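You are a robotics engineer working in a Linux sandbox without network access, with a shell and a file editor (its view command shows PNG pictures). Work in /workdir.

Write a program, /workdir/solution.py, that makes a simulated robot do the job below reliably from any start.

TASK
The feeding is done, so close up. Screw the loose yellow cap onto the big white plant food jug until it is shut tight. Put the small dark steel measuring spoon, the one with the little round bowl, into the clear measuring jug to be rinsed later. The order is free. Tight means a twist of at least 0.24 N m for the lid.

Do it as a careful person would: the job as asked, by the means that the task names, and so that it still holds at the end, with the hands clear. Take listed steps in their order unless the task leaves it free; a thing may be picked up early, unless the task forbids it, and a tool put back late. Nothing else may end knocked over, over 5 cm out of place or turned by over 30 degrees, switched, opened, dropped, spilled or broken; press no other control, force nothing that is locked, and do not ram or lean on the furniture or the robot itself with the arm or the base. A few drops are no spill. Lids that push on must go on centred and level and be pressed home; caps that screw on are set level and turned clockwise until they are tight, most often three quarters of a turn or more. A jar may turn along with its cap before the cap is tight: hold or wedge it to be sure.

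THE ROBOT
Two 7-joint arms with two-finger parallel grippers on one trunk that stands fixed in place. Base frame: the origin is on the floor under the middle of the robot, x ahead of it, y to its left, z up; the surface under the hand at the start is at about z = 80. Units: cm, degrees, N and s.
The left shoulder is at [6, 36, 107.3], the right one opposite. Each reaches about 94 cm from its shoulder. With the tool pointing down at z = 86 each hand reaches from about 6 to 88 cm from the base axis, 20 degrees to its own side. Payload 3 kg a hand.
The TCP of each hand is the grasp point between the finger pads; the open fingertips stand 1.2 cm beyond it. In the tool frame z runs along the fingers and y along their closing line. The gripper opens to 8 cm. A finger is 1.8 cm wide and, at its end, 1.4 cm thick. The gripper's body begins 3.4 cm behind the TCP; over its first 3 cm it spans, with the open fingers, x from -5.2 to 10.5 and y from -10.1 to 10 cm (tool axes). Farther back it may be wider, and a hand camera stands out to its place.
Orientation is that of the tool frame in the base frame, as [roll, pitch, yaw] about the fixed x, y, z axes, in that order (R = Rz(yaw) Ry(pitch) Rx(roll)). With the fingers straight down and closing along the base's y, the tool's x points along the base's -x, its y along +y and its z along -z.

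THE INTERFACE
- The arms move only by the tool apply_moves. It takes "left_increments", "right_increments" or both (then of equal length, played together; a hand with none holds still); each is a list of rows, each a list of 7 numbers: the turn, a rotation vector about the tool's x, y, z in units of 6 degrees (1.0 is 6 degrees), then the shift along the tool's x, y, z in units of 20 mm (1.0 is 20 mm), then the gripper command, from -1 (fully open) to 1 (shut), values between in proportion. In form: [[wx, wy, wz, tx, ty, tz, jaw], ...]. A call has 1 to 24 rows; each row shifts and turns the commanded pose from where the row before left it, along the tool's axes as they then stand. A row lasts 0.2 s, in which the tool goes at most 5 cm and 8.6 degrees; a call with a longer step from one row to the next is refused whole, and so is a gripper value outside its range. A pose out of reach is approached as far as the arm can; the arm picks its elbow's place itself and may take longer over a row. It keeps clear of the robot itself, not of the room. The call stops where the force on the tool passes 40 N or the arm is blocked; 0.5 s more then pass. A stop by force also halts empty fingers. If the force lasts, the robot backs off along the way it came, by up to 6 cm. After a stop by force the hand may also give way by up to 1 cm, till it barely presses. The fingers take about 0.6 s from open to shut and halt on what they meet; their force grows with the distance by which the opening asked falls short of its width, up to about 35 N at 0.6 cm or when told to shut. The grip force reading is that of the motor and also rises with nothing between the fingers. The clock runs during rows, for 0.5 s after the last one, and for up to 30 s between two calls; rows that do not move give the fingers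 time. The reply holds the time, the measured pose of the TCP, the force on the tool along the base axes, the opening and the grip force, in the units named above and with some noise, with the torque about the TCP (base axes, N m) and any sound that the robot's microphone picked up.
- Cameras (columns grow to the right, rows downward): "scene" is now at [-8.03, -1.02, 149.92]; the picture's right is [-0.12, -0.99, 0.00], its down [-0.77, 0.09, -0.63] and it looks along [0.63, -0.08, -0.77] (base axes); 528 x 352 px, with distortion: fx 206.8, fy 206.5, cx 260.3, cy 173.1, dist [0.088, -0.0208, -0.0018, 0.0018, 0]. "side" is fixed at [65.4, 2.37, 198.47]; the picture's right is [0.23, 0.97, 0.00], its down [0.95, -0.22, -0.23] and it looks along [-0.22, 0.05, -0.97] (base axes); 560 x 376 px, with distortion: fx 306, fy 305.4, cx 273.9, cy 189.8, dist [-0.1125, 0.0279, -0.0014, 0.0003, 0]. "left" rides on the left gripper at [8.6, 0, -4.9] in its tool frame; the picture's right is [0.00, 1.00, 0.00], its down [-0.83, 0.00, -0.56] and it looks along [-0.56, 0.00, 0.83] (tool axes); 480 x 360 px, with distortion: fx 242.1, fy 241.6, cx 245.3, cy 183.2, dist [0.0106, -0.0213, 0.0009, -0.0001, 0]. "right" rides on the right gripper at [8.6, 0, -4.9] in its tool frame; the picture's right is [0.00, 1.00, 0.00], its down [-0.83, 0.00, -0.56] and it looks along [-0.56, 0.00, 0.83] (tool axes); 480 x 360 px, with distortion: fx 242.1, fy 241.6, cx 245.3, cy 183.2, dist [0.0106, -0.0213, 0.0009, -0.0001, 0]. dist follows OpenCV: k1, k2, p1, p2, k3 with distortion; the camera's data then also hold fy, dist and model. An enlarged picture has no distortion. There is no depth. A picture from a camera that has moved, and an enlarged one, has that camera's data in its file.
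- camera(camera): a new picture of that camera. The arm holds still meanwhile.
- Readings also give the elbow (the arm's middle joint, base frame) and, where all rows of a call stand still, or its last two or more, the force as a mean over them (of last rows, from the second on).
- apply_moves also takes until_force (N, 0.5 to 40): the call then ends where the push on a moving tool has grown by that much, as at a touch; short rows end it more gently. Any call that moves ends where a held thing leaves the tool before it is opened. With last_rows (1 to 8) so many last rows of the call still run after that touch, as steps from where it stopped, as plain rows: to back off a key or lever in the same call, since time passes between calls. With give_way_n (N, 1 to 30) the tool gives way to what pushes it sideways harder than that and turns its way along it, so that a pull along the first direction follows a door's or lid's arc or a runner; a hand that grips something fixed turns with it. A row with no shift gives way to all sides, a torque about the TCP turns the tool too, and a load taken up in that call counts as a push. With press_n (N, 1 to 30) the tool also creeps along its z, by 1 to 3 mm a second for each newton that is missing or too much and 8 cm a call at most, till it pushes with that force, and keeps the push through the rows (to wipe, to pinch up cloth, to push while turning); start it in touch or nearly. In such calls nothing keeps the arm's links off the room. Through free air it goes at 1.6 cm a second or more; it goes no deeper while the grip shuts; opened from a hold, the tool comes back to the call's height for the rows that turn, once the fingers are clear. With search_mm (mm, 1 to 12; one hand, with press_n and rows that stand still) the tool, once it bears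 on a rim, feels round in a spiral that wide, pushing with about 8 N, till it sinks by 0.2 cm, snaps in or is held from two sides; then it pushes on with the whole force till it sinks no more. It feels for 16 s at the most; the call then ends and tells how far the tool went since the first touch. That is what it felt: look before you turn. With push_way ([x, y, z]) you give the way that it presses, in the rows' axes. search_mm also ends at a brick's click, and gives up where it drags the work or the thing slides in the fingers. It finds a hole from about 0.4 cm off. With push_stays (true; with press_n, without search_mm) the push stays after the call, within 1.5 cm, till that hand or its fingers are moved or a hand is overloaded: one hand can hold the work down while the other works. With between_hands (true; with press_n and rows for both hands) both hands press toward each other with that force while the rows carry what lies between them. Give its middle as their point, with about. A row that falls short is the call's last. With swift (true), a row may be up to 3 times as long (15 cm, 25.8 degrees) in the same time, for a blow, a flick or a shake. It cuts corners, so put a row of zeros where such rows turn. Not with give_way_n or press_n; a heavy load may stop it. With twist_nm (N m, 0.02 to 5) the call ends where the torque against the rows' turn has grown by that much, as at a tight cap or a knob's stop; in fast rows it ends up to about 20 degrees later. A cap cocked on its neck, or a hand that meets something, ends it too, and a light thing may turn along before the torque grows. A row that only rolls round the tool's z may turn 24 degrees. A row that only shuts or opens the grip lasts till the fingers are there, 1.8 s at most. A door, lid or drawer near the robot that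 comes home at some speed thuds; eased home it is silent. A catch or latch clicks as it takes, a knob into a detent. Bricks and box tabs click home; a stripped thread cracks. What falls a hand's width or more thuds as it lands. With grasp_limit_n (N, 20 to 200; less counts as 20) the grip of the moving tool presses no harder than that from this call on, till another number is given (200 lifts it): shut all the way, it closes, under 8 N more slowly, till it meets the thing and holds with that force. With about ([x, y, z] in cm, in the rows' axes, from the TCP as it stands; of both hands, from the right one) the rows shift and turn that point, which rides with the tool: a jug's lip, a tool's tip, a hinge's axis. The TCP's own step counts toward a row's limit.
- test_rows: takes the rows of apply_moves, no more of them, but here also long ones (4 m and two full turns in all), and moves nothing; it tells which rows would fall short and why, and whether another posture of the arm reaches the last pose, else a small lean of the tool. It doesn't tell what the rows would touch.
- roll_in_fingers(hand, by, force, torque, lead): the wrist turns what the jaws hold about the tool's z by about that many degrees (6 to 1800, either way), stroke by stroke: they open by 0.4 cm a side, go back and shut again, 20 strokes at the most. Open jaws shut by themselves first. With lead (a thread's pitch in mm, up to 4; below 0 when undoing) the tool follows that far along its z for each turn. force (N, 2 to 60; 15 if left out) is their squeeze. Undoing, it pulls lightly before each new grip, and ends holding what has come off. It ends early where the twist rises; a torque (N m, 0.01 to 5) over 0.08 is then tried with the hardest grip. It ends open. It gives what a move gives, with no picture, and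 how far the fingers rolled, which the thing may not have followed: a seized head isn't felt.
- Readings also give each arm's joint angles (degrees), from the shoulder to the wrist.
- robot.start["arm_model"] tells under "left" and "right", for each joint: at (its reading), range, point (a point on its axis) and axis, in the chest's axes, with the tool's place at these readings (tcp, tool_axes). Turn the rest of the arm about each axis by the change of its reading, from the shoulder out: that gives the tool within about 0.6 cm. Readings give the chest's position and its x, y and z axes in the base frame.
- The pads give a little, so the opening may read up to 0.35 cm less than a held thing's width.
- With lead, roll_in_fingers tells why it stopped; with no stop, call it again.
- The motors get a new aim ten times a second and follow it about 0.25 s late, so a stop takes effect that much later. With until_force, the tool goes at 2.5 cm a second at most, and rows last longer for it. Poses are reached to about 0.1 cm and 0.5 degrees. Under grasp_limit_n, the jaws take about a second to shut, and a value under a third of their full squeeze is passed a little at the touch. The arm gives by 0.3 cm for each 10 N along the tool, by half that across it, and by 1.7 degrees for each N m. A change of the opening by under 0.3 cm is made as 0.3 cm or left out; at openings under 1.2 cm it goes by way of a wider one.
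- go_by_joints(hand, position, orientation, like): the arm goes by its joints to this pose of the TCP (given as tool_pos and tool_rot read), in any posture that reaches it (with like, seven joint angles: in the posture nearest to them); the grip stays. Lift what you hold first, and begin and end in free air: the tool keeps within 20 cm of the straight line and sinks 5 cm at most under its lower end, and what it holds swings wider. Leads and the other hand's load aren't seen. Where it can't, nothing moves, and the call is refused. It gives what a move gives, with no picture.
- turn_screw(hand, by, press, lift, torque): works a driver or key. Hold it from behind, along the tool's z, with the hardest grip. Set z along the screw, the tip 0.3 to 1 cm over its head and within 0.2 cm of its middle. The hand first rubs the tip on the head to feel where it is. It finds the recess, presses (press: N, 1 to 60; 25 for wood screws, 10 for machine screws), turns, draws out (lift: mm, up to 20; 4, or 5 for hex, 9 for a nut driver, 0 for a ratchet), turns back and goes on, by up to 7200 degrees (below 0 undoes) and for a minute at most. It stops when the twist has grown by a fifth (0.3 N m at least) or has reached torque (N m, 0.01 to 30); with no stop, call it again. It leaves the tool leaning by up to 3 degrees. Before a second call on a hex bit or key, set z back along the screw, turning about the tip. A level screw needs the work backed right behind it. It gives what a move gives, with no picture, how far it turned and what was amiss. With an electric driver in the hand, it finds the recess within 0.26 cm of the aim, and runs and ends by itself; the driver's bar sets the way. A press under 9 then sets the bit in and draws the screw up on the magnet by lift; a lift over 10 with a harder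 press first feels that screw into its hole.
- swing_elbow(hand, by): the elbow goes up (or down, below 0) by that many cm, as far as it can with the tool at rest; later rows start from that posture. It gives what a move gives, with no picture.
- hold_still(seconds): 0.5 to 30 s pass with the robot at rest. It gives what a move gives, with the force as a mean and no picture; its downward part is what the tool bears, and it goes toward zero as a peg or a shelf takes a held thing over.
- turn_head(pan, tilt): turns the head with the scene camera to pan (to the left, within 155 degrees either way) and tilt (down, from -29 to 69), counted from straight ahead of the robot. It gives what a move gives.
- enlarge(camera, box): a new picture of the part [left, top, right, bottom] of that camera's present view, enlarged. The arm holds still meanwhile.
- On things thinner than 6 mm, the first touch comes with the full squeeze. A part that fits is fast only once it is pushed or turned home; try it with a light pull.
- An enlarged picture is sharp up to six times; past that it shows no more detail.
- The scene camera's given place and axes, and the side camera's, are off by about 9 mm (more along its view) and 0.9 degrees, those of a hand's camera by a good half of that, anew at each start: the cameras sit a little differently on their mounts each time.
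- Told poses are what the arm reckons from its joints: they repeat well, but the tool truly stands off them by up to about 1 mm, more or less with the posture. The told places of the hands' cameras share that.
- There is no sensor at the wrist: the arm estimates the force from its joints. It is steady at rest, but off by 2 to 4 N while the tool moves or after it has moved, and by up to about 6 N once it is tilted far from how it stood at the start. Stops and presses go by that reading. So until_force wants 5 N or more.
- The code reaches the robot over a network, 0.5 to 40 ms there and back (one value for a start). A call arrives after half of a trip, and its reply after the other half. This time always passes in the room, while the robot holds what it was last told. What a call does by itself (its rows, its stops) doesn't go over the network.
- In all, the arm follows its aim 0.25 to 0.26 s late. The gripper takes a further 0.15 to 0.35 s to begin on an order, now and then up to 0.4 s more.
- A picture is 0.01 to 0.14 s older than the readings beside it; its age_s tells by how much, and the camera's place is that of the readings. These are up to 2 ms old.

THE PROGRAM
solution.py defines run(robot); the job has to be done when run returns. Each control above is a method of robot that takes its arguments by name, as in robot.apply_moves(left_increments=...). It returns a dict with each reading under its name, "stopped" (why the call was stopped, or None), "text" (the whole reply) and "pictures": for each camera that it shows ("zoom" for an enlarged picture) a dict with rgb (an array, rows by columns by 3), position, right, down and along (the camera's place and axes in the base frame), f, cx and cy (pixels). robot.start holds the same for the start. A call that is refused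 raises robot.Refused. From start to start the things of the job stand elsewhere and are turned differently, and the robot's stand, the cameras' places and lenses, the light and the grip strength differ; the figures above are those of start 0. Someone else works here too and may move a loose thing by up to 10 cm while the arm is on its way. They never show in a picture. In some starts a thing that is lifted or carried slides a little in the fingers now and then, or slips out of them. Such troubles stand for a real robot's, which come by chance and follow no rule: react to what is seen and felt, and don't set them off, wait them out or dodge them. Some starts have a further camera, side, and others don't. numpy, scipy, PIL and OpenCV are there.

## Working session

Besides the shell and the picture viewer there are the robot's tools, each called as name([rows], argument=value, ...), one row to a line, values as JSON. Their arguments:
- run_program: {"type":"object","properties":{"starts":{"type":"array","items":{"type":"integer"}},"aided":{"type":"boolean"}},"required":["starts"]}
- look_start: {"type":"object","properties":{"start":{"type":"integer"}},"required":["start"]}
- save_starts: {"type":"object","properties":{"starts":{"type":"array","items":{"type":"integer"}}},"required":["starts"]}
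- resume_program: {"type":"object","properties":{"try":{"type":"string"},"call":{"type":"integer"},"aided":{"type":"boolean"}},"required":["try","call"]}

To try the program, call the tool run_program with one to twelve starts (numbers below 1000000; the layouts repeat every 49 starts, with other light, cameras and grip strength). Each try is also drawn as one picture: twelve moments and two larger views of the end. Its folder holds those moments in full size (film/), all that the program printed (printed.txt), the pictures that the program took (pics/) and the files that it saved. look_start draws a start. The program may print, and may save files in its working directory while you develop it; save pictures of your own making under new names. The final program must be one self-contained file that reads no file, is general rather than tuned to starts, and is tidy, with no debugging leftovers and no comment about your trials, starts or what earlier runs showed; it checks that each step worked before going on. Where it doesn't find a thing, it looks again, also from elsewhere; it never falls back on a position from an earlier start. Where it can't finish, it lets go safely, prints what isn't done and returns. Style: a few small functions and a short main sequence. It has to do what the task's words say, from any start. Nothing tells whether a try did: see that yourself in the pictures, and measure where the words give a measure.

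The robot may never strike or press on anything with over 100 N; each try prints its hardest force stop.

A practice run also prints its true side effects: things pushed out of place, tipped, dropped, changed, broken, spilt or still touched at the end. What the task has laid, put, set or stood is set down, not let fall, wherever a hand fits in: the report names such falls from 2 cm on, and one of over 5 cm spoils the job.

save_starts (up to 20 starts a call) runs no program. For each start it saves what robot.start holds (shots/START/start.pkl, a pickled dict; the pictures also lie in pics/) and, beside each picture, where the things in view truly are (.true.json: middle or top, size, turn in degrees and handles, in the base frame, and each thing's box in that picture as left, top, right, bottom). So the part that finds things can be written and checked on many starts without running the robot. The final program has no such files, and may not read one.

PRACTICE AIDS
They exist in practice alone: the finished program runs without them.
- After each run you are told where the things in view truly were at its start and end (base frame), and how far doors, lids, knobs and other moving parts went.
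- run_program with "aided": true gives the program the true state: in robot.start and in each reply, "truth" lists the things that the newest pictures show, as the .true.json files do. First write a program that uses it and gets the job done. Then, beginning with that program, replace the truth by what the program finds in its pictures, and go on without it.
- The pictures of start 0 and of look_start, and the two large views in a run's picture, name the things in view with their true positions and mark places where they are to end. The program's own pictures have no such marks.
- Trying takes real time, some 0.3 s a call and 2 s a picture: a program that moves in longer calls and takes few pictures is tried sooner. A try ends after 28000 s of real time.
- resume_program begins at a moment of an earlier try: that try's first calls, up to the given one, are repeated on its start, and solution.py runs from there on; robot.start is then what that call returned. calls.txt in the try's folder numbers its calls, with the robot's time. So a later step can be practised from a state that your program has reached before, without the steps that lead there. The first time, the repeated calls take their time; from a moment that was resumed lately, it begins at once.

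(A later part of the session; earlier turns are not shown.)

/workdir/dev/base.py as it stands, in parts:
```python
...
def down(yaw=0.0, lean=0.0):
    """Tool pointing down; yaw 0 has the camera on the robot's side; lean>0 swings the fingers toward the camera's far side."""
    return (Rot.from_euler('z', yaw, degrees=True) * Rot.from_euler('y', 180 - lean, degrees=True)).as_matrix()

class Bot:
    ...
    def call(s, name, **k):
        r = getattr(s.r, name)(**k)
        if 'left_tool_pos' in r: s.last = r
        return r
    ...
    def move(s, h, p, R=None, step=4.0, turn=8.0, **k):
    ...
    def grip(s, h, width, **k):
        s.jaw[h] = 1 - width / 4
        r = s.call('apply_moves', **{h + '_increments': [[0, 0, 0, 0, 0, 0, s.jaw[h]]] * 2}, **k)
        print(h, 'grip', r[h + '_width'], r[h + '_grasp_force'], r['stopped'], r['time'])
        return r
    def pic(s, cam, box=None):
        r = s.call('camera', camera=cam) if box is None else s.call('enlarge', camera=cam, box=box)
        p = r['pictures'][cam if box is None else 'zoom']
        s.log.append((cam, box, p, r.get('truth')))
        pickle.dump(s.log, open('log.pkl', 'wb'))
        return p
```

```bash
cd /workdir; ls -R runs/004_start0; cat runs/004_start0/calls.txt; head -c 3500 runs/004_start0/printed.txt
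cat > dev/mont.py <<'E'
import sys,cv2,numpy as np
out=sys.argv[1]; cols=int(sys.argv[2]); W=int(sys.argv[3])
ims=[]
for f in sys.argv[4:]:
    im=cv2.imread(f); H=W*3//4
    s=min(W/im.shape[1],H/im.shape[0]); im=cv2.resize(im,None,fx=s,fy=s,interpolation=cv2.INTER_CUBIC if s>1 else cv2.INTER_AREA)
    c=np.zeros((H,W,3),np.uint8); c[:im.shape[0],:im.shape[1]]=im[:H,:W]
    cv2.putText(c,'/'.join(f.replace('runs/','').replace('/pics','').split('/')[-2:]),(4,14),0,0.45,(0,0,255),1); ims.append(c)
while len(ims)%cols: ims.append(ims[0]*0)
cv2.imwrite(out,np.vstack([np.hstack(ims[i:i+cols]) for i in range(0,len(ims),cols)]))
E
python3 dev/mont.py dev/a.png 3 560 $(ls runs/004_start0/pics/*.png | grep -v 000_)
```

```text
runs/004_start0:
calls.txt
film
film.png
log.pkl
pics
printed.txt
solution.py

runs/004_start0/film:
00_0s.png
01_0s.png
02_6s.png
03_6s.png
04_6s.png
05_12s.png
06_12s.png
07_18s.png
08_18s.png
09_18s.png
10_18s.png
11_18s.png

runs/004_start0/pics:
000_left.json
000_left.png
000_right.json
000_right.png
000_scene.json
000_scene.png
000_side.json
000_side.png
003_left.json
003_left.png
006_left.json
006_left.png
009_left.json
009_left.png
011_left.json
011_left.png
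015_right.json
015_right.png
017_right.json
017_right.png
020_zoom.json
020_zoom.png
021_zoom.json
021_zoom.png
022_zoom.json
022_zoom.png
1 1.8 s apply_moves
2 4.5 s apply_moves
3 4.5 s camera
4 5.9 s apply_moves
5 5.9 s camera
6 7.8 s apply_moves
7 9.1 s apply_moves
8 9.2 s camera
9 10.7 s apply_moves
10 10.8 s camera
11 12.5 s apply_moves
12 14.8 s apply_moves
13 14.9 s camera
14 16.0 s apply_moves
15 16.1 s camera
16 18.2 s apply_moves
17 18.2 s enlarge
18 18.3 s enlarge
19 18.3 s enlarge
20 18.4 s test_rows
[{'name': 'plant food jug', 'centre': [34.2, 1.6, 93.4], 'size': [17.0, 11.8, 26.8], 'yaw': -97.0, 'tilt': 0, 'foot_top_z': [80.0, 106.8], 'handles': [[33.4, -5.3, 97.1]]}, {'name': 'measuring spoon', 'centre': [81.0, 10.6, 80.4], 'size': [12.2, 3.9, 1.9], 'yaw': -25.0, 'tilt': 10, 'foot_top_z': [78.4, 82.5]}, {'name': 'measuring jug', 'centre': [62.1, 26.5, 87.3], 'size': [17.3, 12.0, 14.5], 'yaw': -90.0, 'tilt': 1, 'foot_top_z': [80.0, 94.7], 'handles': [[62.1, 18.5, 88.0]]}]
right at [ 45.02 -30.02 130.03] err [ 0.02 -0.02  0.03] 0.2 J [17.5, -27.1, -6.4, 111.9, -2.7, 94.9, 11.6] F [1.0, 1.9, 0.2] T [-0.29, 0.08, 0.01] t 1.8
time: 1.8
left_tool_pos: [56.64, 32.85, 134.64]
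left_tool_rot: [180.0, 0.0, 179.9]
left_force: [0.8, -0.5, -0.3]
left_wrist_torque: [-0.07, 0.07, 0.07]
left_width: 7.99
left_grasp_force: 0.0
left_joint angles: [2.8, -3.9, 0.8, 82.1, 0.1, 101.9, 3.4]
left_elbow: [11.98, 35.59, 139.41]
right_tool_pos: [45.02, -30.02, 130.03]
right_tool_rot: [179.8, 0.0, -180.0]
right_force: [1.0, 1.9, 0.2]
right_wrist_torque: [-0.29, 0.08, 0.01]
right_width: 7.99
right_grasp_force: 0.0
right_joint angles: [17.5, -27.1, -6.4, 111.9, -2.7, 94.9, 11.6]
right_elbow: [-0.5, -39.0, 139.21]
right joints allow a turn about the tool's z of: [120.0, -300.0]
chest position: [0.01, 0.03, 107.29]
chest axes: [[1.0, -0.0001, -0.0001], [0.0001, 1.0, -0.0002], [0.0001, 0.0002, 1.0]]
head pan, tilt: [-7.0, 50.8]
dict_keys(['stopped', 'text', 'time', 'left_tool_pos', 'left_tool_rot', 'left_force', 'left_wrist_torque', 'left_width', 'left_grasp_force', 'left_joint angles', 'left_elbow', 'right_tool_pos', 'right_tool_rot', 'right_force', 'right_wrist_torque', 'right_width', 'right_grasp_force', 'right_joint angles', 'right_elbow', "right joints allow a turn about the tool's z of", 'chest position', 'chest axes', 'head pan, tilt', 'truth', 'pictures']) dict_keys([])
left at [ 76.01  12.   105.04] err [0.01 0.   0.04] 0.14 J [14.5, 38.2, 6.8, 66.0, -4.3, 76.1, 20.8] F [-0.7, 0.7, 0.9] T [-0.21, -0.01, -0.01] t 4.5
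left at [79.99 10.66 95.14] err [-0.01  0.06  0.14] 0.17 J [13.8, 53.7, 9.5, 54.2, -8.1, 72.5, -3.0] F [0.0, 0.0, -0.7] T [-0.1, 0.11, 0.03] t 5.9
left at [ 69.98  15.02 111.87] err [-0.02  0.02 -0.13] 0.22 J [12.3, 21.9, 7.3, 81.9, -2.7, 76.6, 19.8] F [1.5, -0.5, -0.3] T [0.07, 0.17, -0.03] t 7.8
left at [ 60.    26.97 111.99] err [ 0.   -0.03 -0.01] 0.44 J [5.7, -2.1, 3.7, 113.8, 0.4, 67.9, 9.1] F [1.5, -0.4, -1.1] T [-0.04, 0.14, -0.05] t 9.1
left at [ 45.03  17.99 114.95] err [ 0.03 -0.01 -0.05] 0.61 J [11.5, -14.5, 9.8, 120.6, 7.1, 88.0, 19.8] F [1.3, 0.5, 0.1] T [-0.2, -0.03, 0.07] t 10.7
left at [ 45.19  35.07 130.  ] err [0.19 0.07 0.  ] 0.62 J [4.7, -27.2, -2.5, 112.1, -0.7, 95.3, 2.1] F [1.4, -0.3, -0.4] T [-0.04, 0.16, -0.06] t 12.5
right at [ 33.98   1.59 125.03] err [-0.02 -0.01  0.03] 0.22 J [28.7, -17.2, 20.7, 109.5, 5.9, 86.8, 48.3] F [1.0, -1.3, 2.4] T [0.09, 0.06, -0.03] t 14.8
right at [ 34.01   1.67 114.96] err [ 0.01  0.07 -0.04] 0.0 J [28.9, -17.6, 21.8, 124.5, 6.8, 72.0, 47.7] F [-0.5, 1.2, 1.2] T [-0.19, -0.15, 0.13] t 16.0
right at [ 34.04 -25.02 124.93] err [ 0.04 -0.02 -0.07] 0.52 J [23.3, -45.4, -1.4, 132.4, -0.5, 92.7, 22.2] F [1.3, 0.1, 0.8] T [-0.14, 0.08, 0.09] t 18.2
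7.10 times; it has an f, cx and cy of its own
{'position': array([ -8.02,  -1.04, 149.92]), 'right': array([-1.218e-01, -9.926e-01, -1.000e-04]), 'down': array([-0.7689,  0.0944, -0.6323]), 'along': array([ 0.6276, -0.077 , -0.7747]), 'f': 1469.1, 
```

View /workdir/dev/a.png

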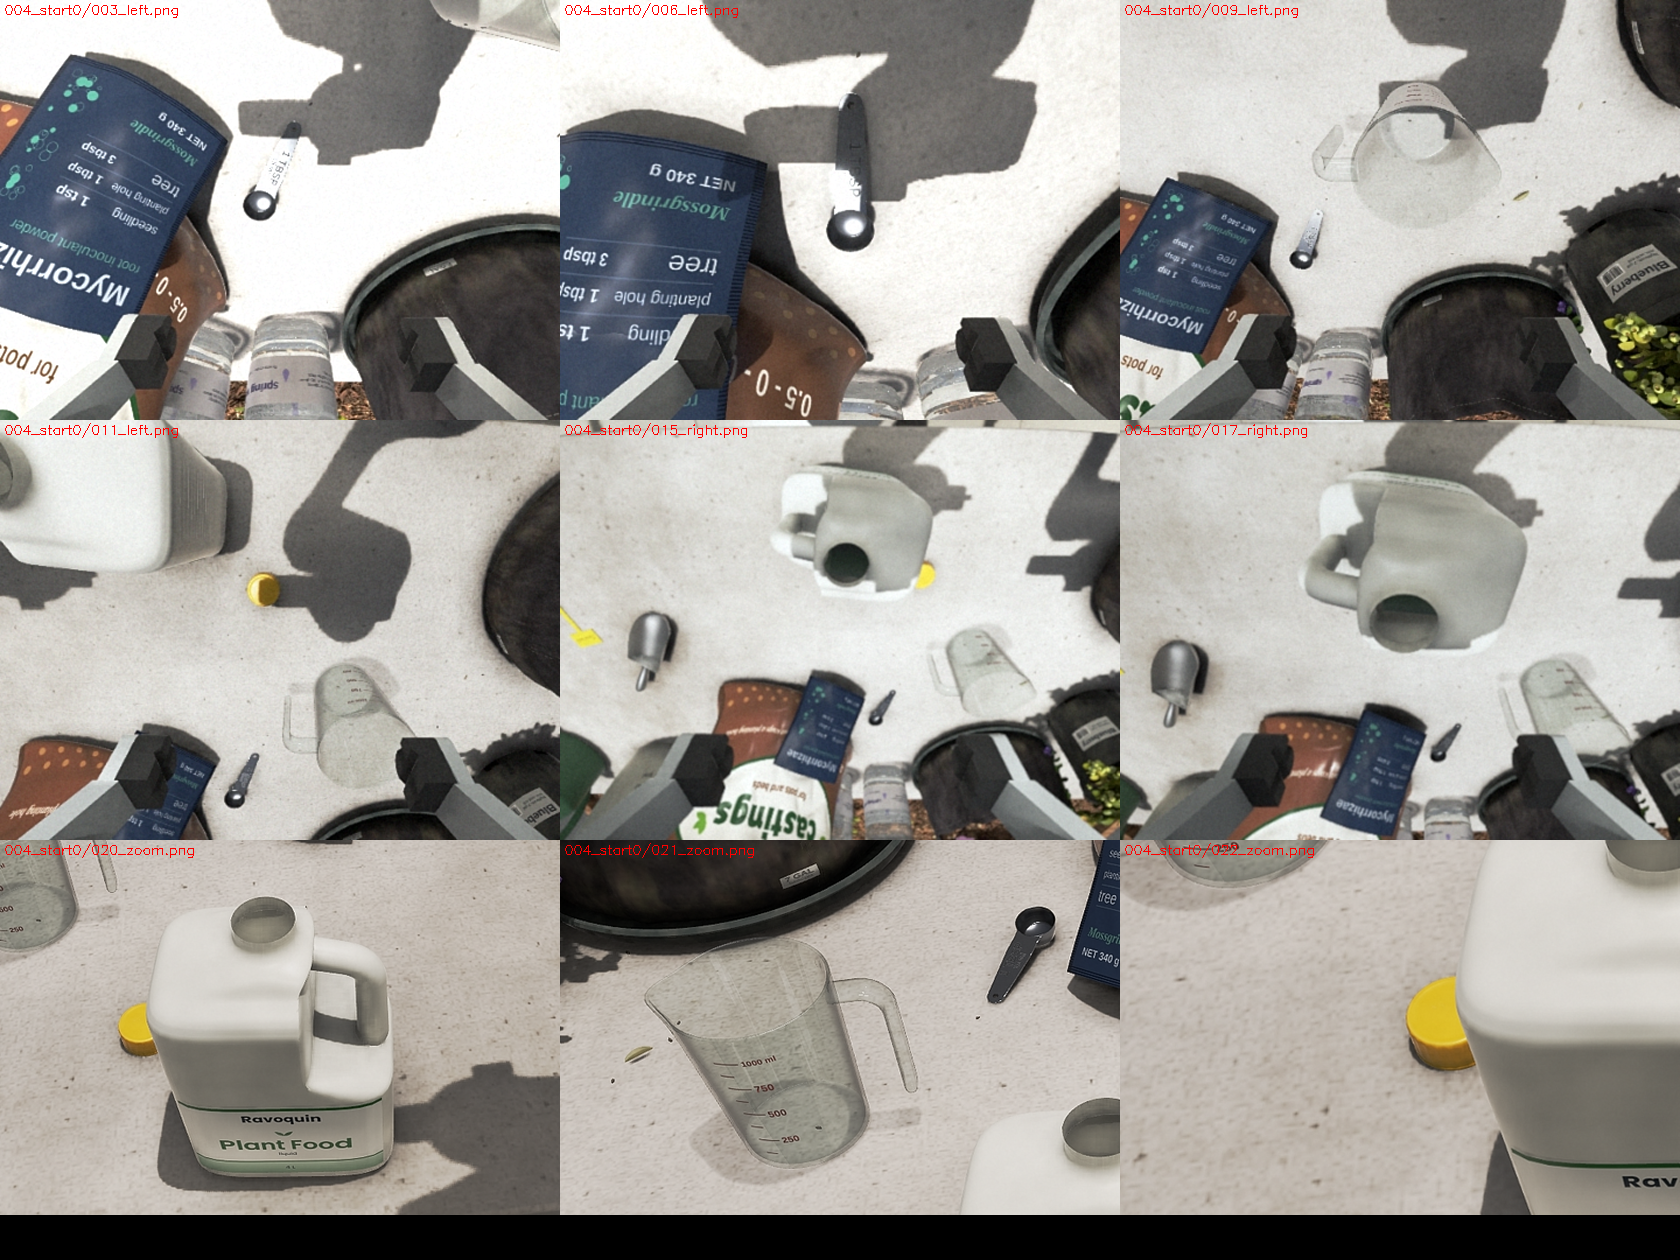

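```bash
cd /workdir; cat >> dev/base.py <<'E'

def project(p, X):
    d = np.asarray(X, float) - p['position']
    x, y = d @ p['right'] / (d @ p['along']), d @ p['down'] / (d @ p['along'])
    if 'dist' in p:
        k1, k2, p1, p2, k3 = p['dist']; r2 = x*x + y*y; g = 1 + k1*r2 + k2*r2*r2 + k3*r2**3
        x, y = x*g + 2*p1*x*y + p2*(r2 + 2*x*x), y*g + p1*(r2 + 2*y*y) + 2*p2*x*y
    return np.stack([p['cx'] + p['f']*x, p['cy'] + p.get('fy', p['f'])*y], -1)

def zoom(b, cam, X, size):
    p = b.pic(cam)
    u, v = project(p, X); h = p['f'] * size / np.linalg.norm(np.array(X) - p['position']) / 2
    H, W = p['rgb'].shape[:2]
    return b.pic(cam, [int(max(0, u - h*W/H)), int(max(0, v - h)), int(min(W, u + h*W/H)), int(min(H, v + h))])
E
cat dev/base.py > solution.py; cat >> solution.py <<'E'

def run(robot):
    b = Bot(robot)
    b.move('right', [45, -30, 130], down(0))
    for i in range(3):
        r=b.call('apply_moves', right_increments=[[0,0,0,0,0,0,-1]]); print(r['right_tool_pos'], r['right_tool_rot'])
    for i in range(3):
        b.move('right', [45, -30, 130], down(0))
    for d in (0.03,0.03,0.03,0.03,-0.03,-0.03):
        r=b.call('apply_moves', right_increments=[[0,0,0,d,0,0,-1]]); print(r['right_tool_pos'], r['right_tool_rot'])
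    # gripper seen from the head
    b.move('right', [45, -15, 135], down(90))
    b.call('turn_head', pan=-15, tilt=15)
    zoom(b, 'scene', [45,-15,142], 28)
    b.move('right', [45, -15, 135], down(0))
    zoom(b, 'scene', [45,-15,142], 28)
    b.grip('right', 0)
    zoom(b, 'scene', [45,-15,138], 12)
    b.pic('right')
    b.grip('right', 8)
    # neck from two sides
    b.move('right', [34, 1.6, 116], down(0))
    zoom(b, 'right', [34,0.5,106.8], 7)
    b.move('right', [34, 1.6, 116], down(180-1))
    zoom(b, 'right', [34,0.5,106.8], 7)
    b.move('right', [34, 1.6, 116], down(90))
    b.move('right', [34, -12, 116], down(90, 25))
    zoom(b, 'right', [34,0.5,106.8], 9)
    b.move('right', [34, -30, 130], down(0))
    # cap and spoon from the side
    b.move('left', [50, 20, 120], down(-90))
    zoom(b, 'left', [47,11,81], 9)
    b.move('left', [70, 20, 110], down(-115))
    b.move('left', [82, 17, 100], down(-115))
    zoom(b, 'left', [81,10.6,81], 14)
    b.move('left', [76, 13, 100], down(-205))
    zoom(b, 'left', [81,10.6,81], 16)
    b.move('left', [77, 12.5, 93], down(-205,-25))
    zoom(b, 'left', [81,10.6,81], 16)
    b.call('turn_head', pan=5, tilt=40)
    zoom(b, 'scene', [80,8,87], 35)
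    b.move('left', [70, 20, 110], down(-115))
E
```

```text
(no output)
```

run_program(starts=[0], aided=true)

```text
start 0: the program ran to its end; ended at 54 s after 53 calls; force stops 0; side effects: none; picture: runs/005_start0/film.png
truly, at the start (base frame, cm): plant food jug middle [34.2, 1.6, 93.4], turned -97.0 degrees; measuring spoon middle [81.0, 10.6, 80.4], turned -25.0 degrees; measuring jug middle [62.1, 26.5, 87.3], turned -90.0 degrees
truly, at the end (base frame, cm): plant food jug middle [34.2, 1.6, 93.4], turned -97.0 degrees; measuring spoon middle [81.0, 10.6, 80.4], turned -25.0 degrees; measuring jug middle [62.1, 26.5, 87.3], turned -90.0 degrees; pouch top middle [81.9, -5.8, 92.7]; mycorrhizae pouch middle [75.9, -2.2, 85.4], turned -121.0 degrees; dry leaf middle [72.6, 43.9, 80.2], turned -48.0 degrees; lid middle [45.0, 15.0, 81.1], turned -90.0 degrees; bottle cap middle [113.3, 13.0, 112.1], turned -87.0 degrees
, 0.02] t 5.5
right at [ 45.02 -29.97 129.93] err [ 0.02  0.03 -0.07] 0.0 J [17.5, -27.1, -6.2, 112.1, -2.8, 94.9, 11.8] F [0.9, 1.1, 2.6] T [-0.21, 0.01, 0.04] t 6.2
[44.91, -29.93, 129.93] [-180.0, 0.0, -180.0]
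[44.88, -29.93, 129.92] [-180.0, 0.0, -180.0]
[44.79, -29.93, 129.95] [-180.0, 0.0, -180.0]
[44.7, -29.94, 129.95] [-180.0, 0.0, -180.0]
[44.79, -29.92, 129.95] [-180.0, 0.0, -180.0]
[44.79, -29.92, 129.95] [-180.0, 0.0, -180.0]
right at [ 45.04 -15.04 134.99] err [ 0.04 -0.04 -0.01] 0.17 J [36.3, -15.4, -6.3, 93.8, -1.8, 101.7, -60.2] F [-0.1, -2.6, 0.0] T [0.24, -0.01, -0.02] t 13.6
right at [ 45.04 -15.04 134.98] err [ 0.04 -0.04 -0.02] 0.1 J [27.5, -15.5, 0.6, 94.0, 0.1, 101.5, 28.0] F [0.2, -0.2, 1.2] T [-0.17, -0.03, 0.09] t 18.1
right grip 0.0 27.8 None 20.1
right grip 7.99 0.1 None 21.8
right at [ 34.     1.65 116.04] err [0.   0.05 0.04] 0.24 J [34.6, -17.2, 16.8, 123.1, 4.9, 73.5, 49.1] F [0.1, -0.7, 1.6] T [0.01, -0.05, 0.11] t 23.7
right at [ 34.04   1.64 115.99] err [ 0.04  0.04 -0.01] 0.32 J [56.4, -16.5, -2.8, 123.5, -0.6, 72.9, -125.2] F [0.6, -0.9, 2.5] T [-0.07, 0.05, 0.18] t 29.0
right at [ 34.03   1.61 116.  ] err [0.03 0.01 0.  ] 0.83 J [44.8, -16.7, 7.6, 123.5, 2.2, 72.9, -37.8] F [0.3, -0.4, 1.1] T [-0.06, -0.04, 0.03] t 32.0
right at [ 34.13 -11.85 116.07] err [0.13 0.15 0.07] 0.68 J [45.3, -44.2, -11.1, 149.6, 14.2, 60.0, -59.9] F [0.6, -1.1, -2.1] T [0.07, -0.1, 0.09] t 34.1
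right at [ 34.01 -30.11 130.01] err [ 0.01 -0.11  0.01] 0.36 J [8.0, -44.7, 2.1, 124.1, 1.5, 100.7, 10.1] F [0.8, 1.2, 1.3] T [-0.3, 0.06, 0.04] t 37.1
left at [ 50.03  19.99 119.99] err [ 0.03 -0.01 -0.01] 0.14 J [16.2, -16.8, 3.3, 117.7, 0.9, 79.1, -70.7] F [1.9, -0.2, 1.0] T [-0.06, 0.2, 0.01] t 40.1
left at [ 69.95  20.05 110.11] err [-0.05  0.05  0.11] 0.3 J [13.3, 18.7, 0.9, 89.0, -0.4, 72.2, -100.9] F [0.5, -0.5, -0.1] T [-0.03, 0.05, -0.1] t 42.7
left at [82.01 17.   99.95] err [ 0.01  0.   -0.05] 0.42 J [13.4, 53.7, 1.3, 46.4, -1.1, 80.1, -100.3] F [1.4, -0.6, 0.9] T [0.05, 0.25, -0.02] t 44.4
left at [76.03 13.02 99.89] err [ 0.03  0.02 -0.11] 0.24 J [7.6, 39.3, 15.1, 72.9, -10.0, 68.9, -181.9] F [0.7, 0.3, -0.2] T [-0.16, 0.08, -0.01] t 48.2
left at [77.04 12.45 93.13] err [ 0.04 -0.05  0.13] 0.55 J [4.1, 35.5, 15.2, 99.2, -12.4, 21.5, -180.2] F [1.3, -1.4, -0.3] T [0.13, 0.19, -0.13] t 49.6
left at [ 70.08  20.07 110.01] err [0.08 0.07 0.01] 0.22 J [13.5, 19.1, 0.5, 88.5, 0.0, 72.4, -100.9] F [1.8, -0.5, 0.1] T [-0.02, 0.31, -0.01] t 54.1
```

```bash
cd /workdir; head -8 runs/005_start0/printed.txt; python3 - <<'E'
import pickle
L=pickle.load(open('runs/005_start0/log.pkl','rb'))
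seen={}
for c,b,p,t in L:
    for x in t or []: seen[x['name']]=x
for x in seen.values(): print(x)
E
python3 dev/mont.py dev/a.png 3 560 $(ls runs/005_start0/pics/*zoom.png)
```

```text
right at [ 45.02 -29.97 130.01] err [0.02 0.03 0.01] 0.2 J [17.5, -27.1, -6.4, 112.0, -2.7, 94.9, 11.6] F [0.7, 2.0, 0.2] T [-0.3, 0.04, 0.03] t 1.8
[45.01, -29.97, 130.03] [-180.0, 0.0, -180.0]
[45.02, -29.96, 130.03] [-180.0, 0.0, -180.0]
[45.01, -29.96, 130.03] [-180.0, 0.0, -180.0]
right at [ 45.01 -29.96 130.03] err [0.01 0.04 0.03] 0.0 J [17.6, -27.0, -6.3, 111.9, -2.8, 95.0, 11.7] F [0.4, 1.8, 1.0] T [-0.26, -0.03, 0.03] t 4.7
right at [ 45.   -30.09 130.03] err [ 0.   -0.09  0.03] 0.0 J [17.5, -27.1, -6.3, 111.9, -2.9, 95.0, 11.7] F [0.3, 1.6, 1.0] T [-0.22, -0.03, 0.02] t 5.5
right at [ 45.02 -29.97 129.93] err [ 0.02  0.03 -0.07] 0.0 J [17.5, -27.1, -6.2, 112.1, -2.8, 94.9, 11.8] F [0.9, 1.1, 2.6] T [-0.21, 0.01, 0.04] t 6.2
[44.91, -29.93, 129.93] [-180.0, 0.0, -180.0]
{'name': 'plant food jug', 'centre': [34.2, 1.6, 93.4], 'size': [17.0, 11.8, 26.8], 'yaw': -97.0, 'tilt': 0, 'foot_top_z': [80.0, 106.8], 'handles': [[33.4, -5.3, 97.1]]}
{'name': 'measuring spoon', 'centre': [81.0, 10.6, 80.4], 'size': [12.2, 3.9, 1.9], 'yaw': -25.0, 'tilt': 10, 'foot_top_z': [78.4, 82.5]}
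{'name': 'measuring jug', 'centre': [62.1, 26.5, 87.3], 'size': [17.3, 12.0, 14.5], 'yaw': -90.0, 'tilt': 1, 'foot_top_z': [80.0, 94.7], 'handles': [[62.1, 18.5, 88.0]]}
{'name': 'lid', 'centre': [45.0, 15.0, 81.1], 'size': [4.8, 4.8, 2.2], 'yaw': -90.0, 'tilt': 0, 'foot_top_z': [80.0, 82.2]}
{'name': 'pouch top', 'centre': [81.9, -5.8, 92.7], 'corners': [[88.7, -1.0, 96.3], [82.6, 2.0, 89.2], [75.4, -10.0, 89.2], [80.8, -14.0, 96.3]], 'top_z': 97.6}
{'name': 'mycorrhizae pouch', 'centre': [75.9, -2.2, 85.4], 'size': [15.2, 5.2, 10.0], 'yaw': -121.0, 'tilt': 43, 'foot_top_z': [80.0, 90.9]}
{'name': 'full water bottle', 'centre': [113.3, 13.0, 96.3], 'size': [12.7, 12.7, 32.6], 'yaw': -87.0, 'tilt': 0, 'foot_top_z': [80.0, 112.6]}
{'name': 'bottle cap', 'centre': [113.3, 13.0, 112.1], 'size': [4.6, 4.6, 1.6], 'yaw': -87.0, 'tilt': 0, 'foot_top_z': [111.3, 112.9]}
{'name': 'planted grow bag', 'centre': [107.3, 42.2, 96.4], 'size': [37.9, 39.3, 32.1], 'yaw': -90.0, 'tilt': 0, 'foot_top_z': [80.4, 112.4]}
{'name': 'worm castings sack', 'centre': [94.3, -17.1, 90.5], 'size': [43.1, 41.3, 21.1], 'yaw': -125.0, 'tilt': 0, 'foot_top_z': [80.0, 101.1]}
{'name': 'part-used water bottle', 'centre': [115.2, -4.0, 96.3], 'size': [12.7, 12.7, 32.6], 'yaw': -122.0, 'tilt': 0, 'foot_top_z': [80.0, 112.6]}
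{'name': 'large plant saucer', 'centre': [107.5, 42.1, 81.2], 'size': [41.3, 41.3, 2.4], 'yaw': -90.0, 'tilt': 0, 'foot_top_z': [80.0, 82.4]}
{'name': 'sack top', 'centre': [100.4, -19.5, 113.2], 'corners': [[106.8, -2.3, 109.7], [99.5, -4.4, 101.3], [90.3, -34.6, 102.5], [106.4, -30.3, 101.3]], 'top_z': 127.7}
{'name': 'bark crumb', 'centre': [73.6, 14.4, 80.1], 'size': [0.4, 0.2, 0.1], 'yaw': -55.0, 'tilt': 0, 'foot_top_z': [80.0, 80.1]}
{'name': 'dry leaf', 'centre': [72.6, 43.9, 80.2], 'size': [2.6, 1.1, 0.5], 'yaw': -48.0, 'tilt': 0, 'foot_top_z': [80.0, 80.5]}
```

View /workdir/dev/a.png

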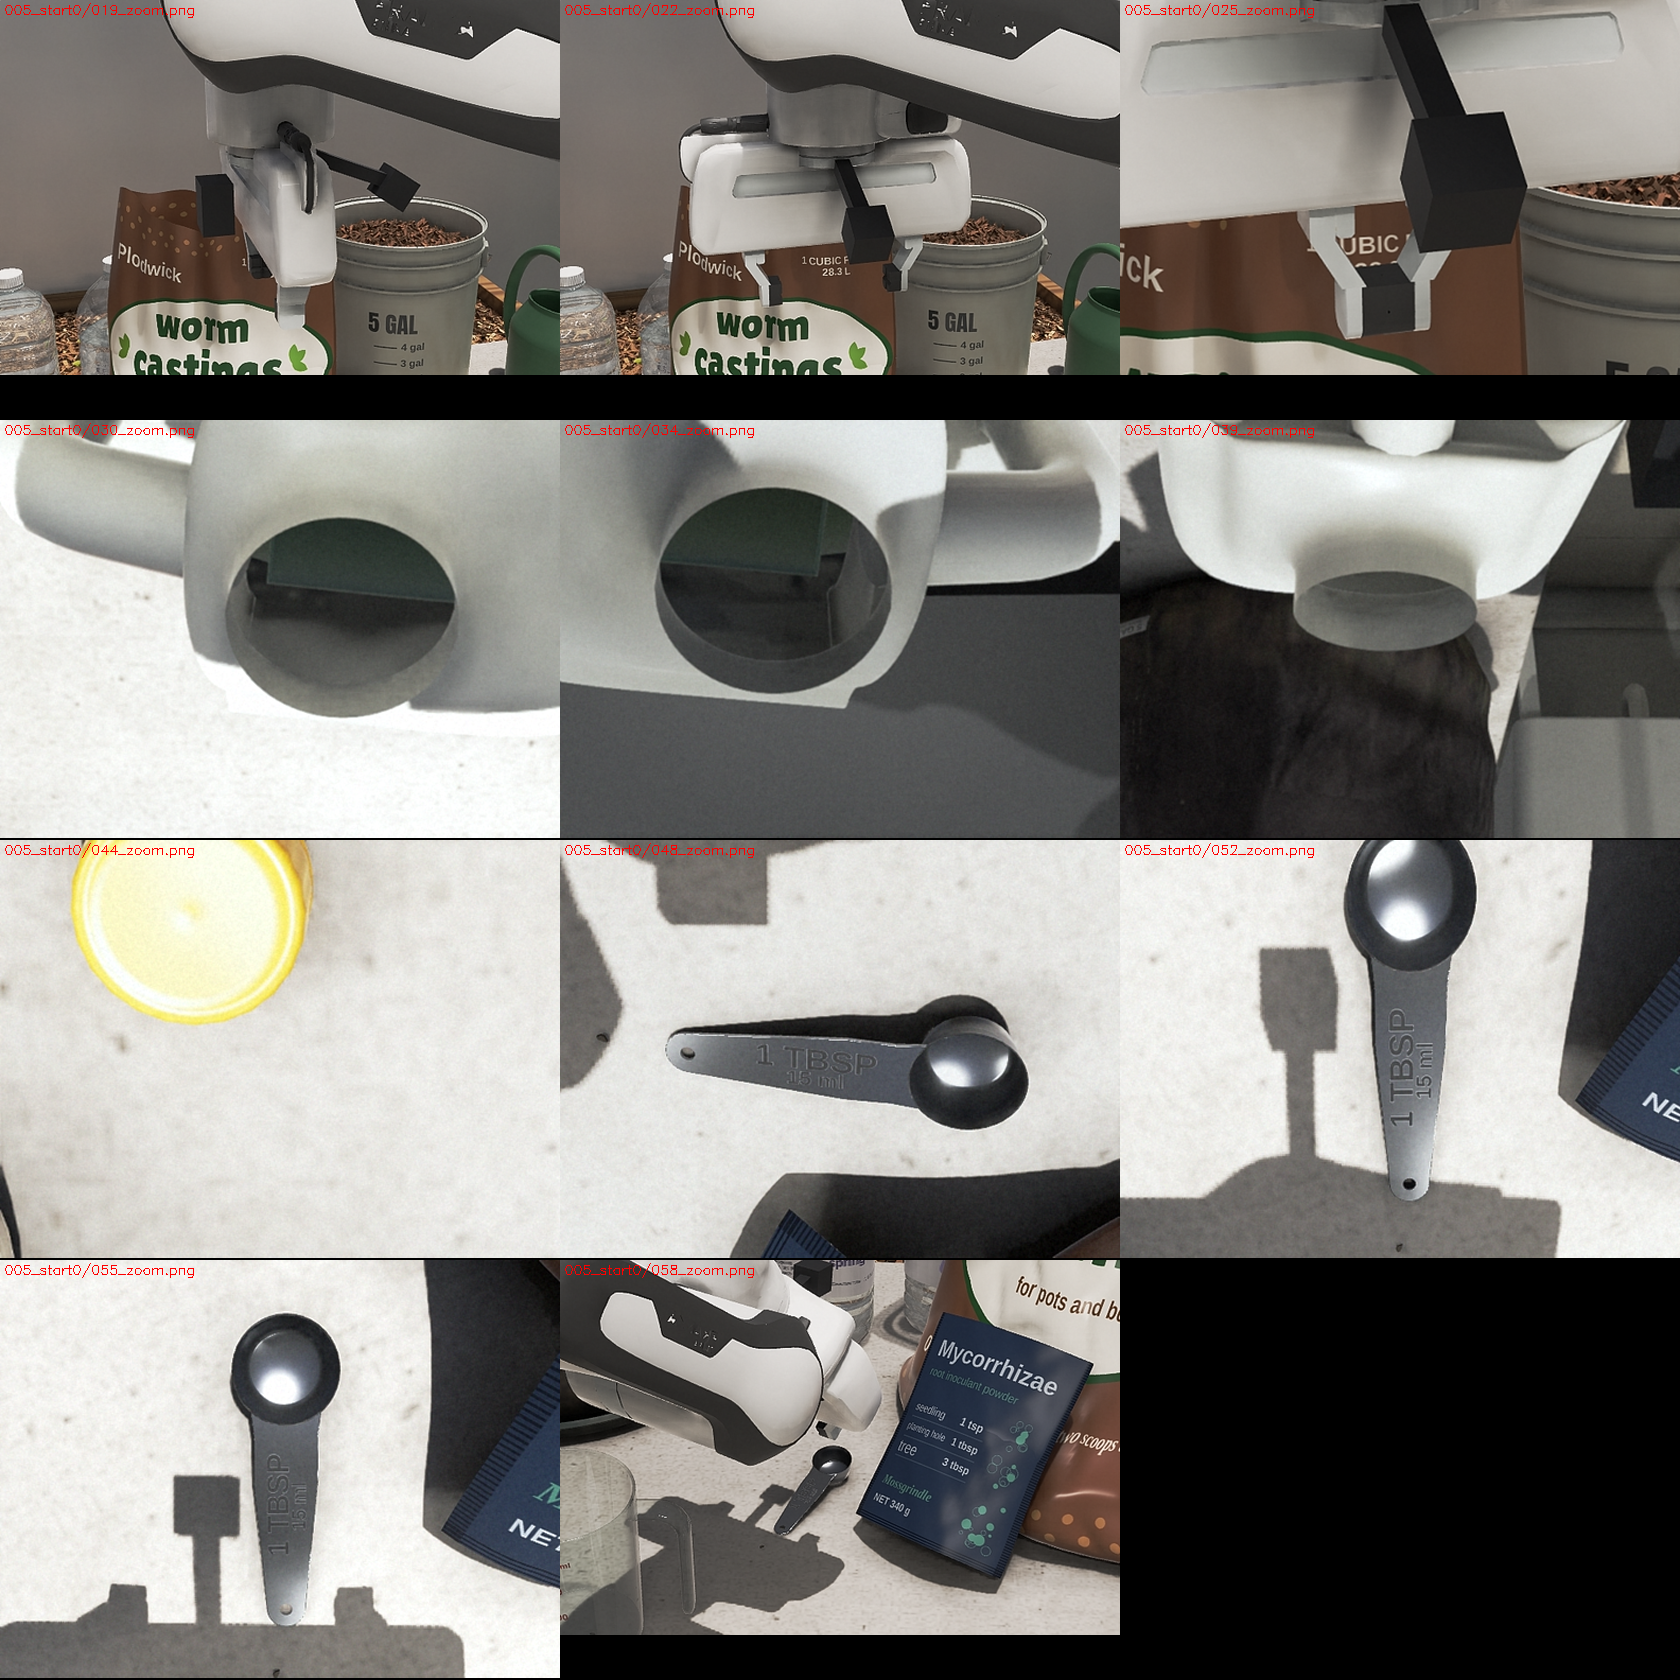

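```bash
cd /workdir; cat >> dev/base.py <<'E'

def plan(p, centre, half, res):
    n = int(round(half / res)); g = np.arange(-n, n + 1) * res
    X = np.stack([centre[0] + g[:, None] + 0 * g, centre[1] + g[None, :] + 0 * g[:, None], np.full((2*n+1, 2*n+1), centre[2])], -1)
    uv = project(p, X).astype(np.float32)
    return cv2.remap(p['rgb'], uv[..., 0], uv[..., 1], cv2.INTER_LINEAR)
E
cat > dev/t1.py <<'E'
import sys; sys.path.insert(0,'dev')
from base import *
L=pickle.load(open('runs/005_start0/log.pkl','rb'))
Z=[p for c,b,p,t in L if b is not None]
ims=[]
for p in Z[3:6]:
    im=plan(p,[34,0.5,106.8],4,0.02)
    for k in range(0,401,50):
        cv2.line(im,(k,0),(k,400),(255,0,0),1); cv2.line(im,(0,k),(400,k),(255,0,0),1)
    ims.append(im)
ims2=[]
for p in Z[7:10]:
    im=plan(p,[81,10.6,81.4],8,0.04)
    for k in range(0,401,25):
        cv2.line(im,(k,0),(k,400),(255,0,0),1); cv2.line(im,(0,k),(400,k),(255,0,0),1)
    ims2.append(im)
cv2.imwrite('dev/a.png',np.vstack([np.hstack(ims),np.hstack(ims2)])[:,:,::-1])
import json,glob
for s in range(49):
    th={}
    for f in glob.glob(f'shots/{s}/pics/*.true.json'):
        for t in json.load(open(f))['things']: th[t['name']]=t
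    j=np.array(th['plant food jug']['centre'][:2]); m=np.array(th['measuring jug']['centre'][:2]); cap=m+[-17.1,-11.5]
    y=np.radians(th['plant food jug']['yaw']); R=np.array([[np.cos(y),np.sin(y)],[-np.sin(y),np.cos(y)]])
    q=R@(cap-j); gap=np.linalg.norm(np.maximum(np.abs(q)-[8.5,5.9],0))
    print(s,'jug',j,'cap',cap.round(1),'gap %.1f'%gap,'Ljug %.0f Rjug %.0f Lcap %.0f Rcap %.0f'%tuple(np.linalg.norm(a-[6,k]) for a in (j,cap) for k in (36,-36)))
E
python3 dev/t1.py
```

```text
0 jug [34.2  1.6] cap [45. 15.] gap 6.9 Ljug 44 Rjug 47 Lcap 44 Rcap 64
1 jug [ 30.1 -25. ] cap [40.  5.] gap 23.0 Ljug 66 Rjug 26 Lcap 46 Rcap 53
2 jug [ 51.3 -26.7] cap [45. 10.] gap 27.9 Ljug 77 Rjug 46 Lcap 47 Rcap 60
3 jug [27.  -0.5] cap [40. 15.] gap 11.9 Ljug 42 Rjug 41 Lcap 40 Rcap 61
4 jug [ 46.6 -20.9] cap [ 40. -10.] gap 3.7 Ljug 70 Rjug 43 Lcap 57 Rcap 43
5 jug [39.6 -8.2] cap [40. 10.] gap 9.3 Ljug 56 Rjug 44 Lcap 43 Rcap 57
6 jug [30.5 -6.3] cap [40. 10.] gap 9.5 Ljug 49 Rjug 39 Lcap 43 Rcap 57
7 jug [43.2  0.3] cap [40. 15.] gap 5.8 Ljug 52 Rjug 52 Lcap 40 Rcap 61
8 jug [ 50.1 -25.9] cap [ 45. -15.] gap 5.5 Ljug 76 Rjug 45 Lcap 64 Rcap 44
9 jug [ 37.7 -34.3] cap [40.  5.] gap 33.0 Ljug 77 Rjug 32 Lcap 46 Rcap 53
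10 jug [42.1 -8.8] cap [40. 10.] gap 9.8 Ljug 58 Rjug 45 Lcap 43 Rcap 57
11 jug [ 36.4 -15.8] cap [45.  5.] gap 16.6 Ljug 60 Rjug 36 Lcap 50 Rcap 57
12 jug [ 34.6 -24.9] cap [40. 10.] gap 25.0 Ljug 67 Rjug 31 Lcap 43 Rcap 57
13 jug [ 38.3 -29.1] cap [40.  5.] gap 23.8 Ljug 73 Rjug 33 Lcap 46 Rcap 53
14 jug [36.2 -9.3] cap [40. 10.] gap 9.3 Ljug 54 Rjug 40 Lcap 43 Rcap 57
15 jug [51.9 -6. ] cap [45. 15.] gap 12.0 Ljug 62 Rjug 55 Lcap 44 Rcap 64
16 jug [ 43.3 -17.2] cap [40. 10.] gap 17.3 Ljug 65 Rjug 42 Lcap 43 Rcap 57
17 jug [ 44.6 -22.7] cap [40.  5.] gap 22.1 Ljug 70 Rjug 41 Lcap 46 Rcap 53
18 jug [ 34.5 -21.2] cap [ 40. -10.] gap 5.2 Ljug 64 Rjug 32 Lcap 57 Rcap 43
19 jug [ 49.7 -10.7] cap [45. 15.] gap 16.3 Ljug 64 Rjug 50 Lcap 44 Rcap 64
20 jug [ 47.6 -12. ] cap [40. 15.] gap 17.8 Ljug 64 Rjug 48 Lcap 40 Rcap 61
21 jug [ 44.8 -14.4] cap [45.  5.] gap 11.3 Ljug 64 Rjug 44 Lcap 50 Rcap 57
22 jug [27.6 -7.2] cap [40. 10.] gap 15.0 Ljug 48 Rjug 36 Lcap 43 Rcap 57
23 jug [30.5 -7.5] cap [40. 15.] gap 18.2 Ljug 50 Rjug 38 Lcap 40 Rcap 61
24 jug [ 37.9 -23.6] cap [40.  5.] gap 19.1 Ljug 68 Rjug 34 Lcap 46 Rcap 53
25 jug [ 34.5 -13.9] cap [40. 10.] gap 14.2 Ljug 57 Rjug 36 Lcap 43 Rcap 57
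26 jug [31.8 -8. ] cap [40. 10.] gap 10.0 Ljug 51 Rjug 38 Lcap 43 Rcap 57
27 jug [ 37.8 -22.8] cap [40. 10.] gap 24.4 Ljug 67 Rjug 34 Lcap 43 Rcap 57
28 jug [ 45.5 -10. ] cap [40. 10.] gap 14.7 Ljug 61 Rjug 47 Lcap 43 Rcap 57
29 jug [ 42.2 -10.2] cap [45.  5.] gap 5.9 Ljug 59 Rjug 44 Lcap 50 Rcap 57
30 jug [ 31.5 -24.6] cap [40. 10.] gap 27.9 Ljug 66 Rjug 28 Lcap 43 Rcap 57
31 jug [ 48.7 -26. ] cap [40. 10.] gap 26.8 Ljug 75 Rjug 44 Lcap 43 Rcap 57
32 jug [ 33.7 -20. ] cap [40.  5.] gap 15.4 Ljug 62 Rjug 32 Lcap 46 Rcap 53
33 jug [ 26.9 -17.6] cap [40. 10.] gap 21.1 Ljug 58 Rjug 28 Lcap 43 Rcap 57
34 jug [34.  -1.4] cap [40. 15.] gap 7.5 Ljug 47 Rjug 45 Lcap 40 Rcap 61
35 jug [ 48.2 -12.9] cap [45.  5.] gap 9.6 Ljug 65 Rjug 48 Lcap 50 Rcap 57
36 jug [22.9 -1.4] cap [40. 10.] gap 12.2 Ljug 41 Rjug 39 Lcap 43 Rcap 57
37 jug [ 54.1 -17.9] cap [45. 10.] gap 20.7 Ljug 72 Rjug 51 Lcap 47 Rcap 60
38 jug [ 33.2 -14.6] cap [40. 15.] gap 20.4 Ljug 57 Rjug 35 Lcap 40 Rcap 61
39 jug [ 37.1 -20.2] cap [40.  5.] gap 15.7 Ljug 64 Rjug 35 Lcap 46 Rcap 53
40 jug [46.9 -4.5] cap [40. 10.] gap 6.0 Ljug 58 Rjug 52 Lcap 43 Rcap 57
41 jug [ 28.7 -19.7] cap [40.  0.] gap 14.4 Ljug 60 Rjug 28 Lcap 50 Rcap 50
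42 jug [ 55.4 -20.1] cap [50. 10.] gap 22.0 Ljug 75 Rjug 52 Lcap 51 Rcap 64
43 jug [53.6 -6.7] cap [45. 15.] gap 13.2 Ljug 64 Rjug 56 Lcap 44 Rcap 64
44 jug [ 41.5 -11.9] cap [40. 10.] gap 11.9 Ljug 60 Rjug 43 Lcap 43 Rcap 57
45 jug [ 43.  -23.4] cap [40.  5.] gap 20.1 Ljug 70 Rjug 39 Lcap 46 Rcap 53
46 jug [ 49.2 -16.8] cap [45. -5.] gap 5.1 Ljug 68 Rjug 47 Lcap 57 Rcap 50
47 jug [ 49.5 -14.2] cap [45. 15.] gap 19.2 Ljug 66 Rjug 49 Lcap 44 Rcap 64
48 jug [ 56.8 -23.5] cap [ 45. -15.] gap 6.3 Ljug 78 Rjug 52 Lcap 64 Rcap 44
```

View /workdir/dev/a.png

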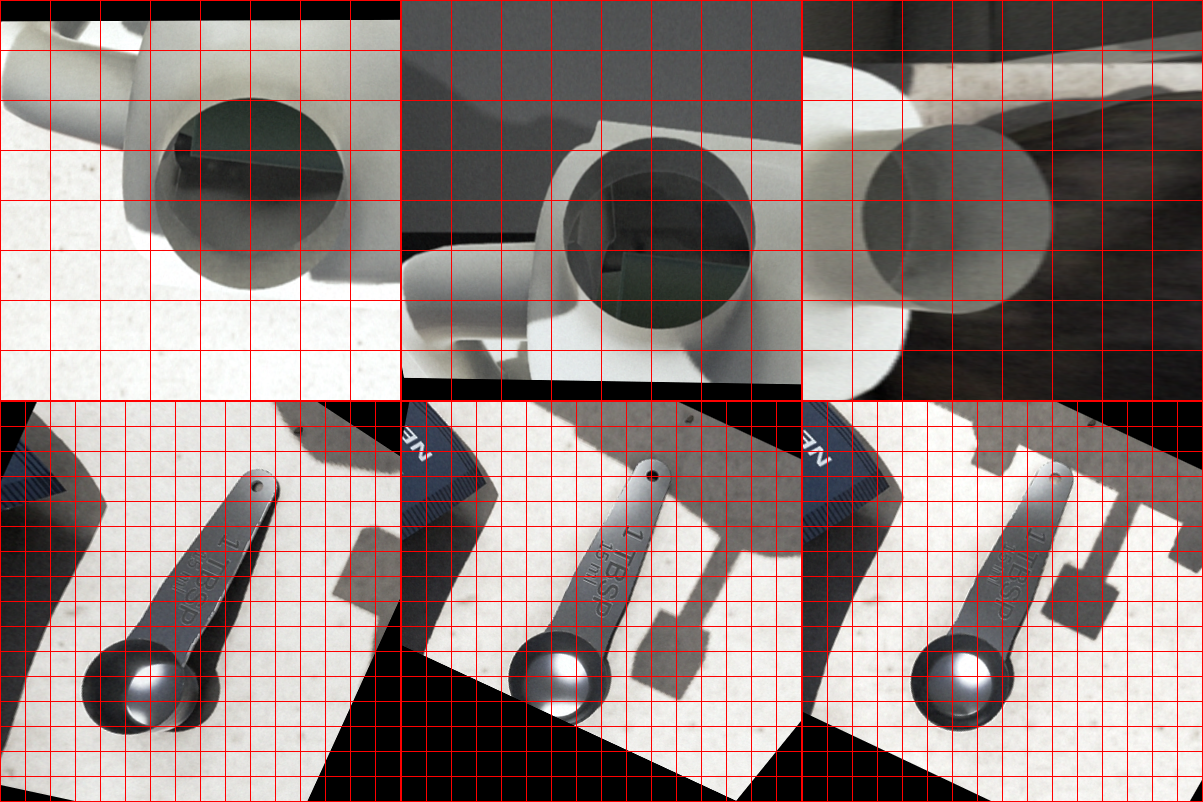

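```bash
cd /workdir; cat > dev/kin.py <<'E'
import numpy as np, cv2
from scipy.spatial.transform import Rotation as Rot
def rotm(v): return cv2.Rodrigues(np.asarray(v,float))[0]
class Arm:
    def __init__(s, start, hand):
        m = start['arm_model'][hand]; c = np.array(start['chest position'])
        s.q0 = np.array(m['at']); s.lim = np.array(m['range']); s.pts = np.array(m['point']) + c
        s.axes = np.array(m['axis']); s.axes /= np.linalg.norm(s.axes,axis=1)[:,None]
        s.tcp = np.array(m['tcp']) + c; s.R = Rot.from_matrix(np.array(m['tool_axes']).T).as_matrix(); s.side = 1 if hand == 'left' else -1
    def fk(s, q):
        R, t = np.eye(3), np.zeros(3); P = np.zeros((7,3)); A = np.zeros((7,3))
        for i in range(7):
            P[i] = R @ s.pts[i] + t; A[i] = R @ s.axes[i]
            R = R @ rotm(s.axes[i] * np.radians(q[i] - s.q0[i])); t = P[i] - R @ s.pts[i]
        return R @ s.tcp + t, R @ s.R, P, A
    def ik(s, p, R, q, swivel=0, n=40):
        q = np.array(q, float)
        for _ in range(n):
            tcp, T, P, A = s.fk(q)
            e = np.r_[p - tcp, 20 * cv2.Rodrigues(R @ T.T)[0].ravel(), 20*np.radians(swivel - q[2])]
            if np.linalg.norm(e) < 0.05: return q
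            J = np.vstack([np.cross(A, tcp - P).T, 20 * A.T, 20*np.eye(7)[2]])
            d = np.degrees(J.T @ np.linalg.solve(J @ J.T + 0.5 * np.eye(7), e))
            q = np.clip(q + d * min(1, 25 / np.abs(d).max()), s.lim[:, 0] + 4, s.lim[:, 1] - 4)
        return None
    def balls(s, q):
        tcp, T, P, A = s.fk(q)
        W, E = P[4], P[3]; f = A[4] * np.sign(A[4] @ (W - E)); inner = -s.side * A[5]
        B = [(*(W + a*inner - b*f), r) for a, b, r in FORE] + [(*(E + k*A[3]), 5.7) for k in (-6, 0, 6)] + [(*(E*k + P[0]*(1-k)), 6.5) for k in (.4,.7)]
        B += [(*(tcp + T @ np.array(h[:3])), h[3]) for h in HAND]
        return np.array(B)
FORE = [(-0.5,0,5.2),(4,0,5.2),(8.2,0,5.0),(9,6,3.6),(8.5,10,3.3),(8,14,3.3),(5.2,18,4.5),(0.5,22,5.7),(0,28,5.7),(0,34,5.7)]
HAND = [(0,0,z,4.6) for z in (-13,-17,-21,-24.5)] + [(0,y,-5.4,2.0) for y in np.linspace(-8.4,8.4,7)] + [(0,y,z,3.0) for y in np.linspace(-7.5,7.5,5) for z in (-8,-11)] + [(8.9,0,-5.4,2.1),(5.5,0,-8,1.5),(-3.7,0,-7,2.0),(-3.7,0,-9.5,2.0)]
E
cat > dev/t2.py <<'E'
import sys; sys.path.insert(0,'dev')
from base import *; from kin import *
ims=[]
for s,cam in ((2,'side'),(9,'side'),(2,'scene'),(8,'scene')):
    d=pickle.load(open(f'shots/{s}/start.pkl','rb')); p=d['pictures'][cam]
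    im=cv2.resize(p['rgb'][:,:,::-1],None,fx=1.6,fy=1.6,interpolation=cv2.INTER_CUBIC)[:560,:840].copy()
    for h in('left','right'):
        a=Arm(d,h); q=d[h+'_joint angles']; print(a.fk(q)[0],d[h+'_tool_pos'])
        for b in a.balls(q):
            z=(b[:3]-p['position'])@p['along']
            if z<15: continue
            u=project(p,b[:3])*1.6
            if np.abs(u).max()<3000: cv2.circle(im,tuple(u.astype(int)),int(1.6*p['f']*b[3]/z),(0,0,255),1)
    ims.append(im)
cv2.imwrite('dev/a.png',np.vstack([np.hstack(ims[:2]),np.hstack(ims[2:])]))
E
python3 dev/t2.py
```

```text
[ 44.39560208  19.68840799 135.45990761] [44.38, 19.62, 135.45]
[ 60.01980579 -29.53421833 131.21784729] [60.04, -29.56, 131.2]
[ 51.51884615  13.69716381 126.62930375] [51.52, 13.68, 126.6]
[ 50.86824742 -33.78603225 129.28324106] [50.87, -33.79, 129.33]
[ 44.39560208  19.68840799 135.45990761] [44.38, 19.62, 135.45]
[ 60.01980579 -29.53421833 131.21784729] [60.04, -29.56, 131.2]
[ 48.26737264   5.02752027 134.05875651] [48.24, 4.98, 134.05]
[ 43.15721718 -33.98709525 135.36630675] [43.15, -33.99, 135.39]
```

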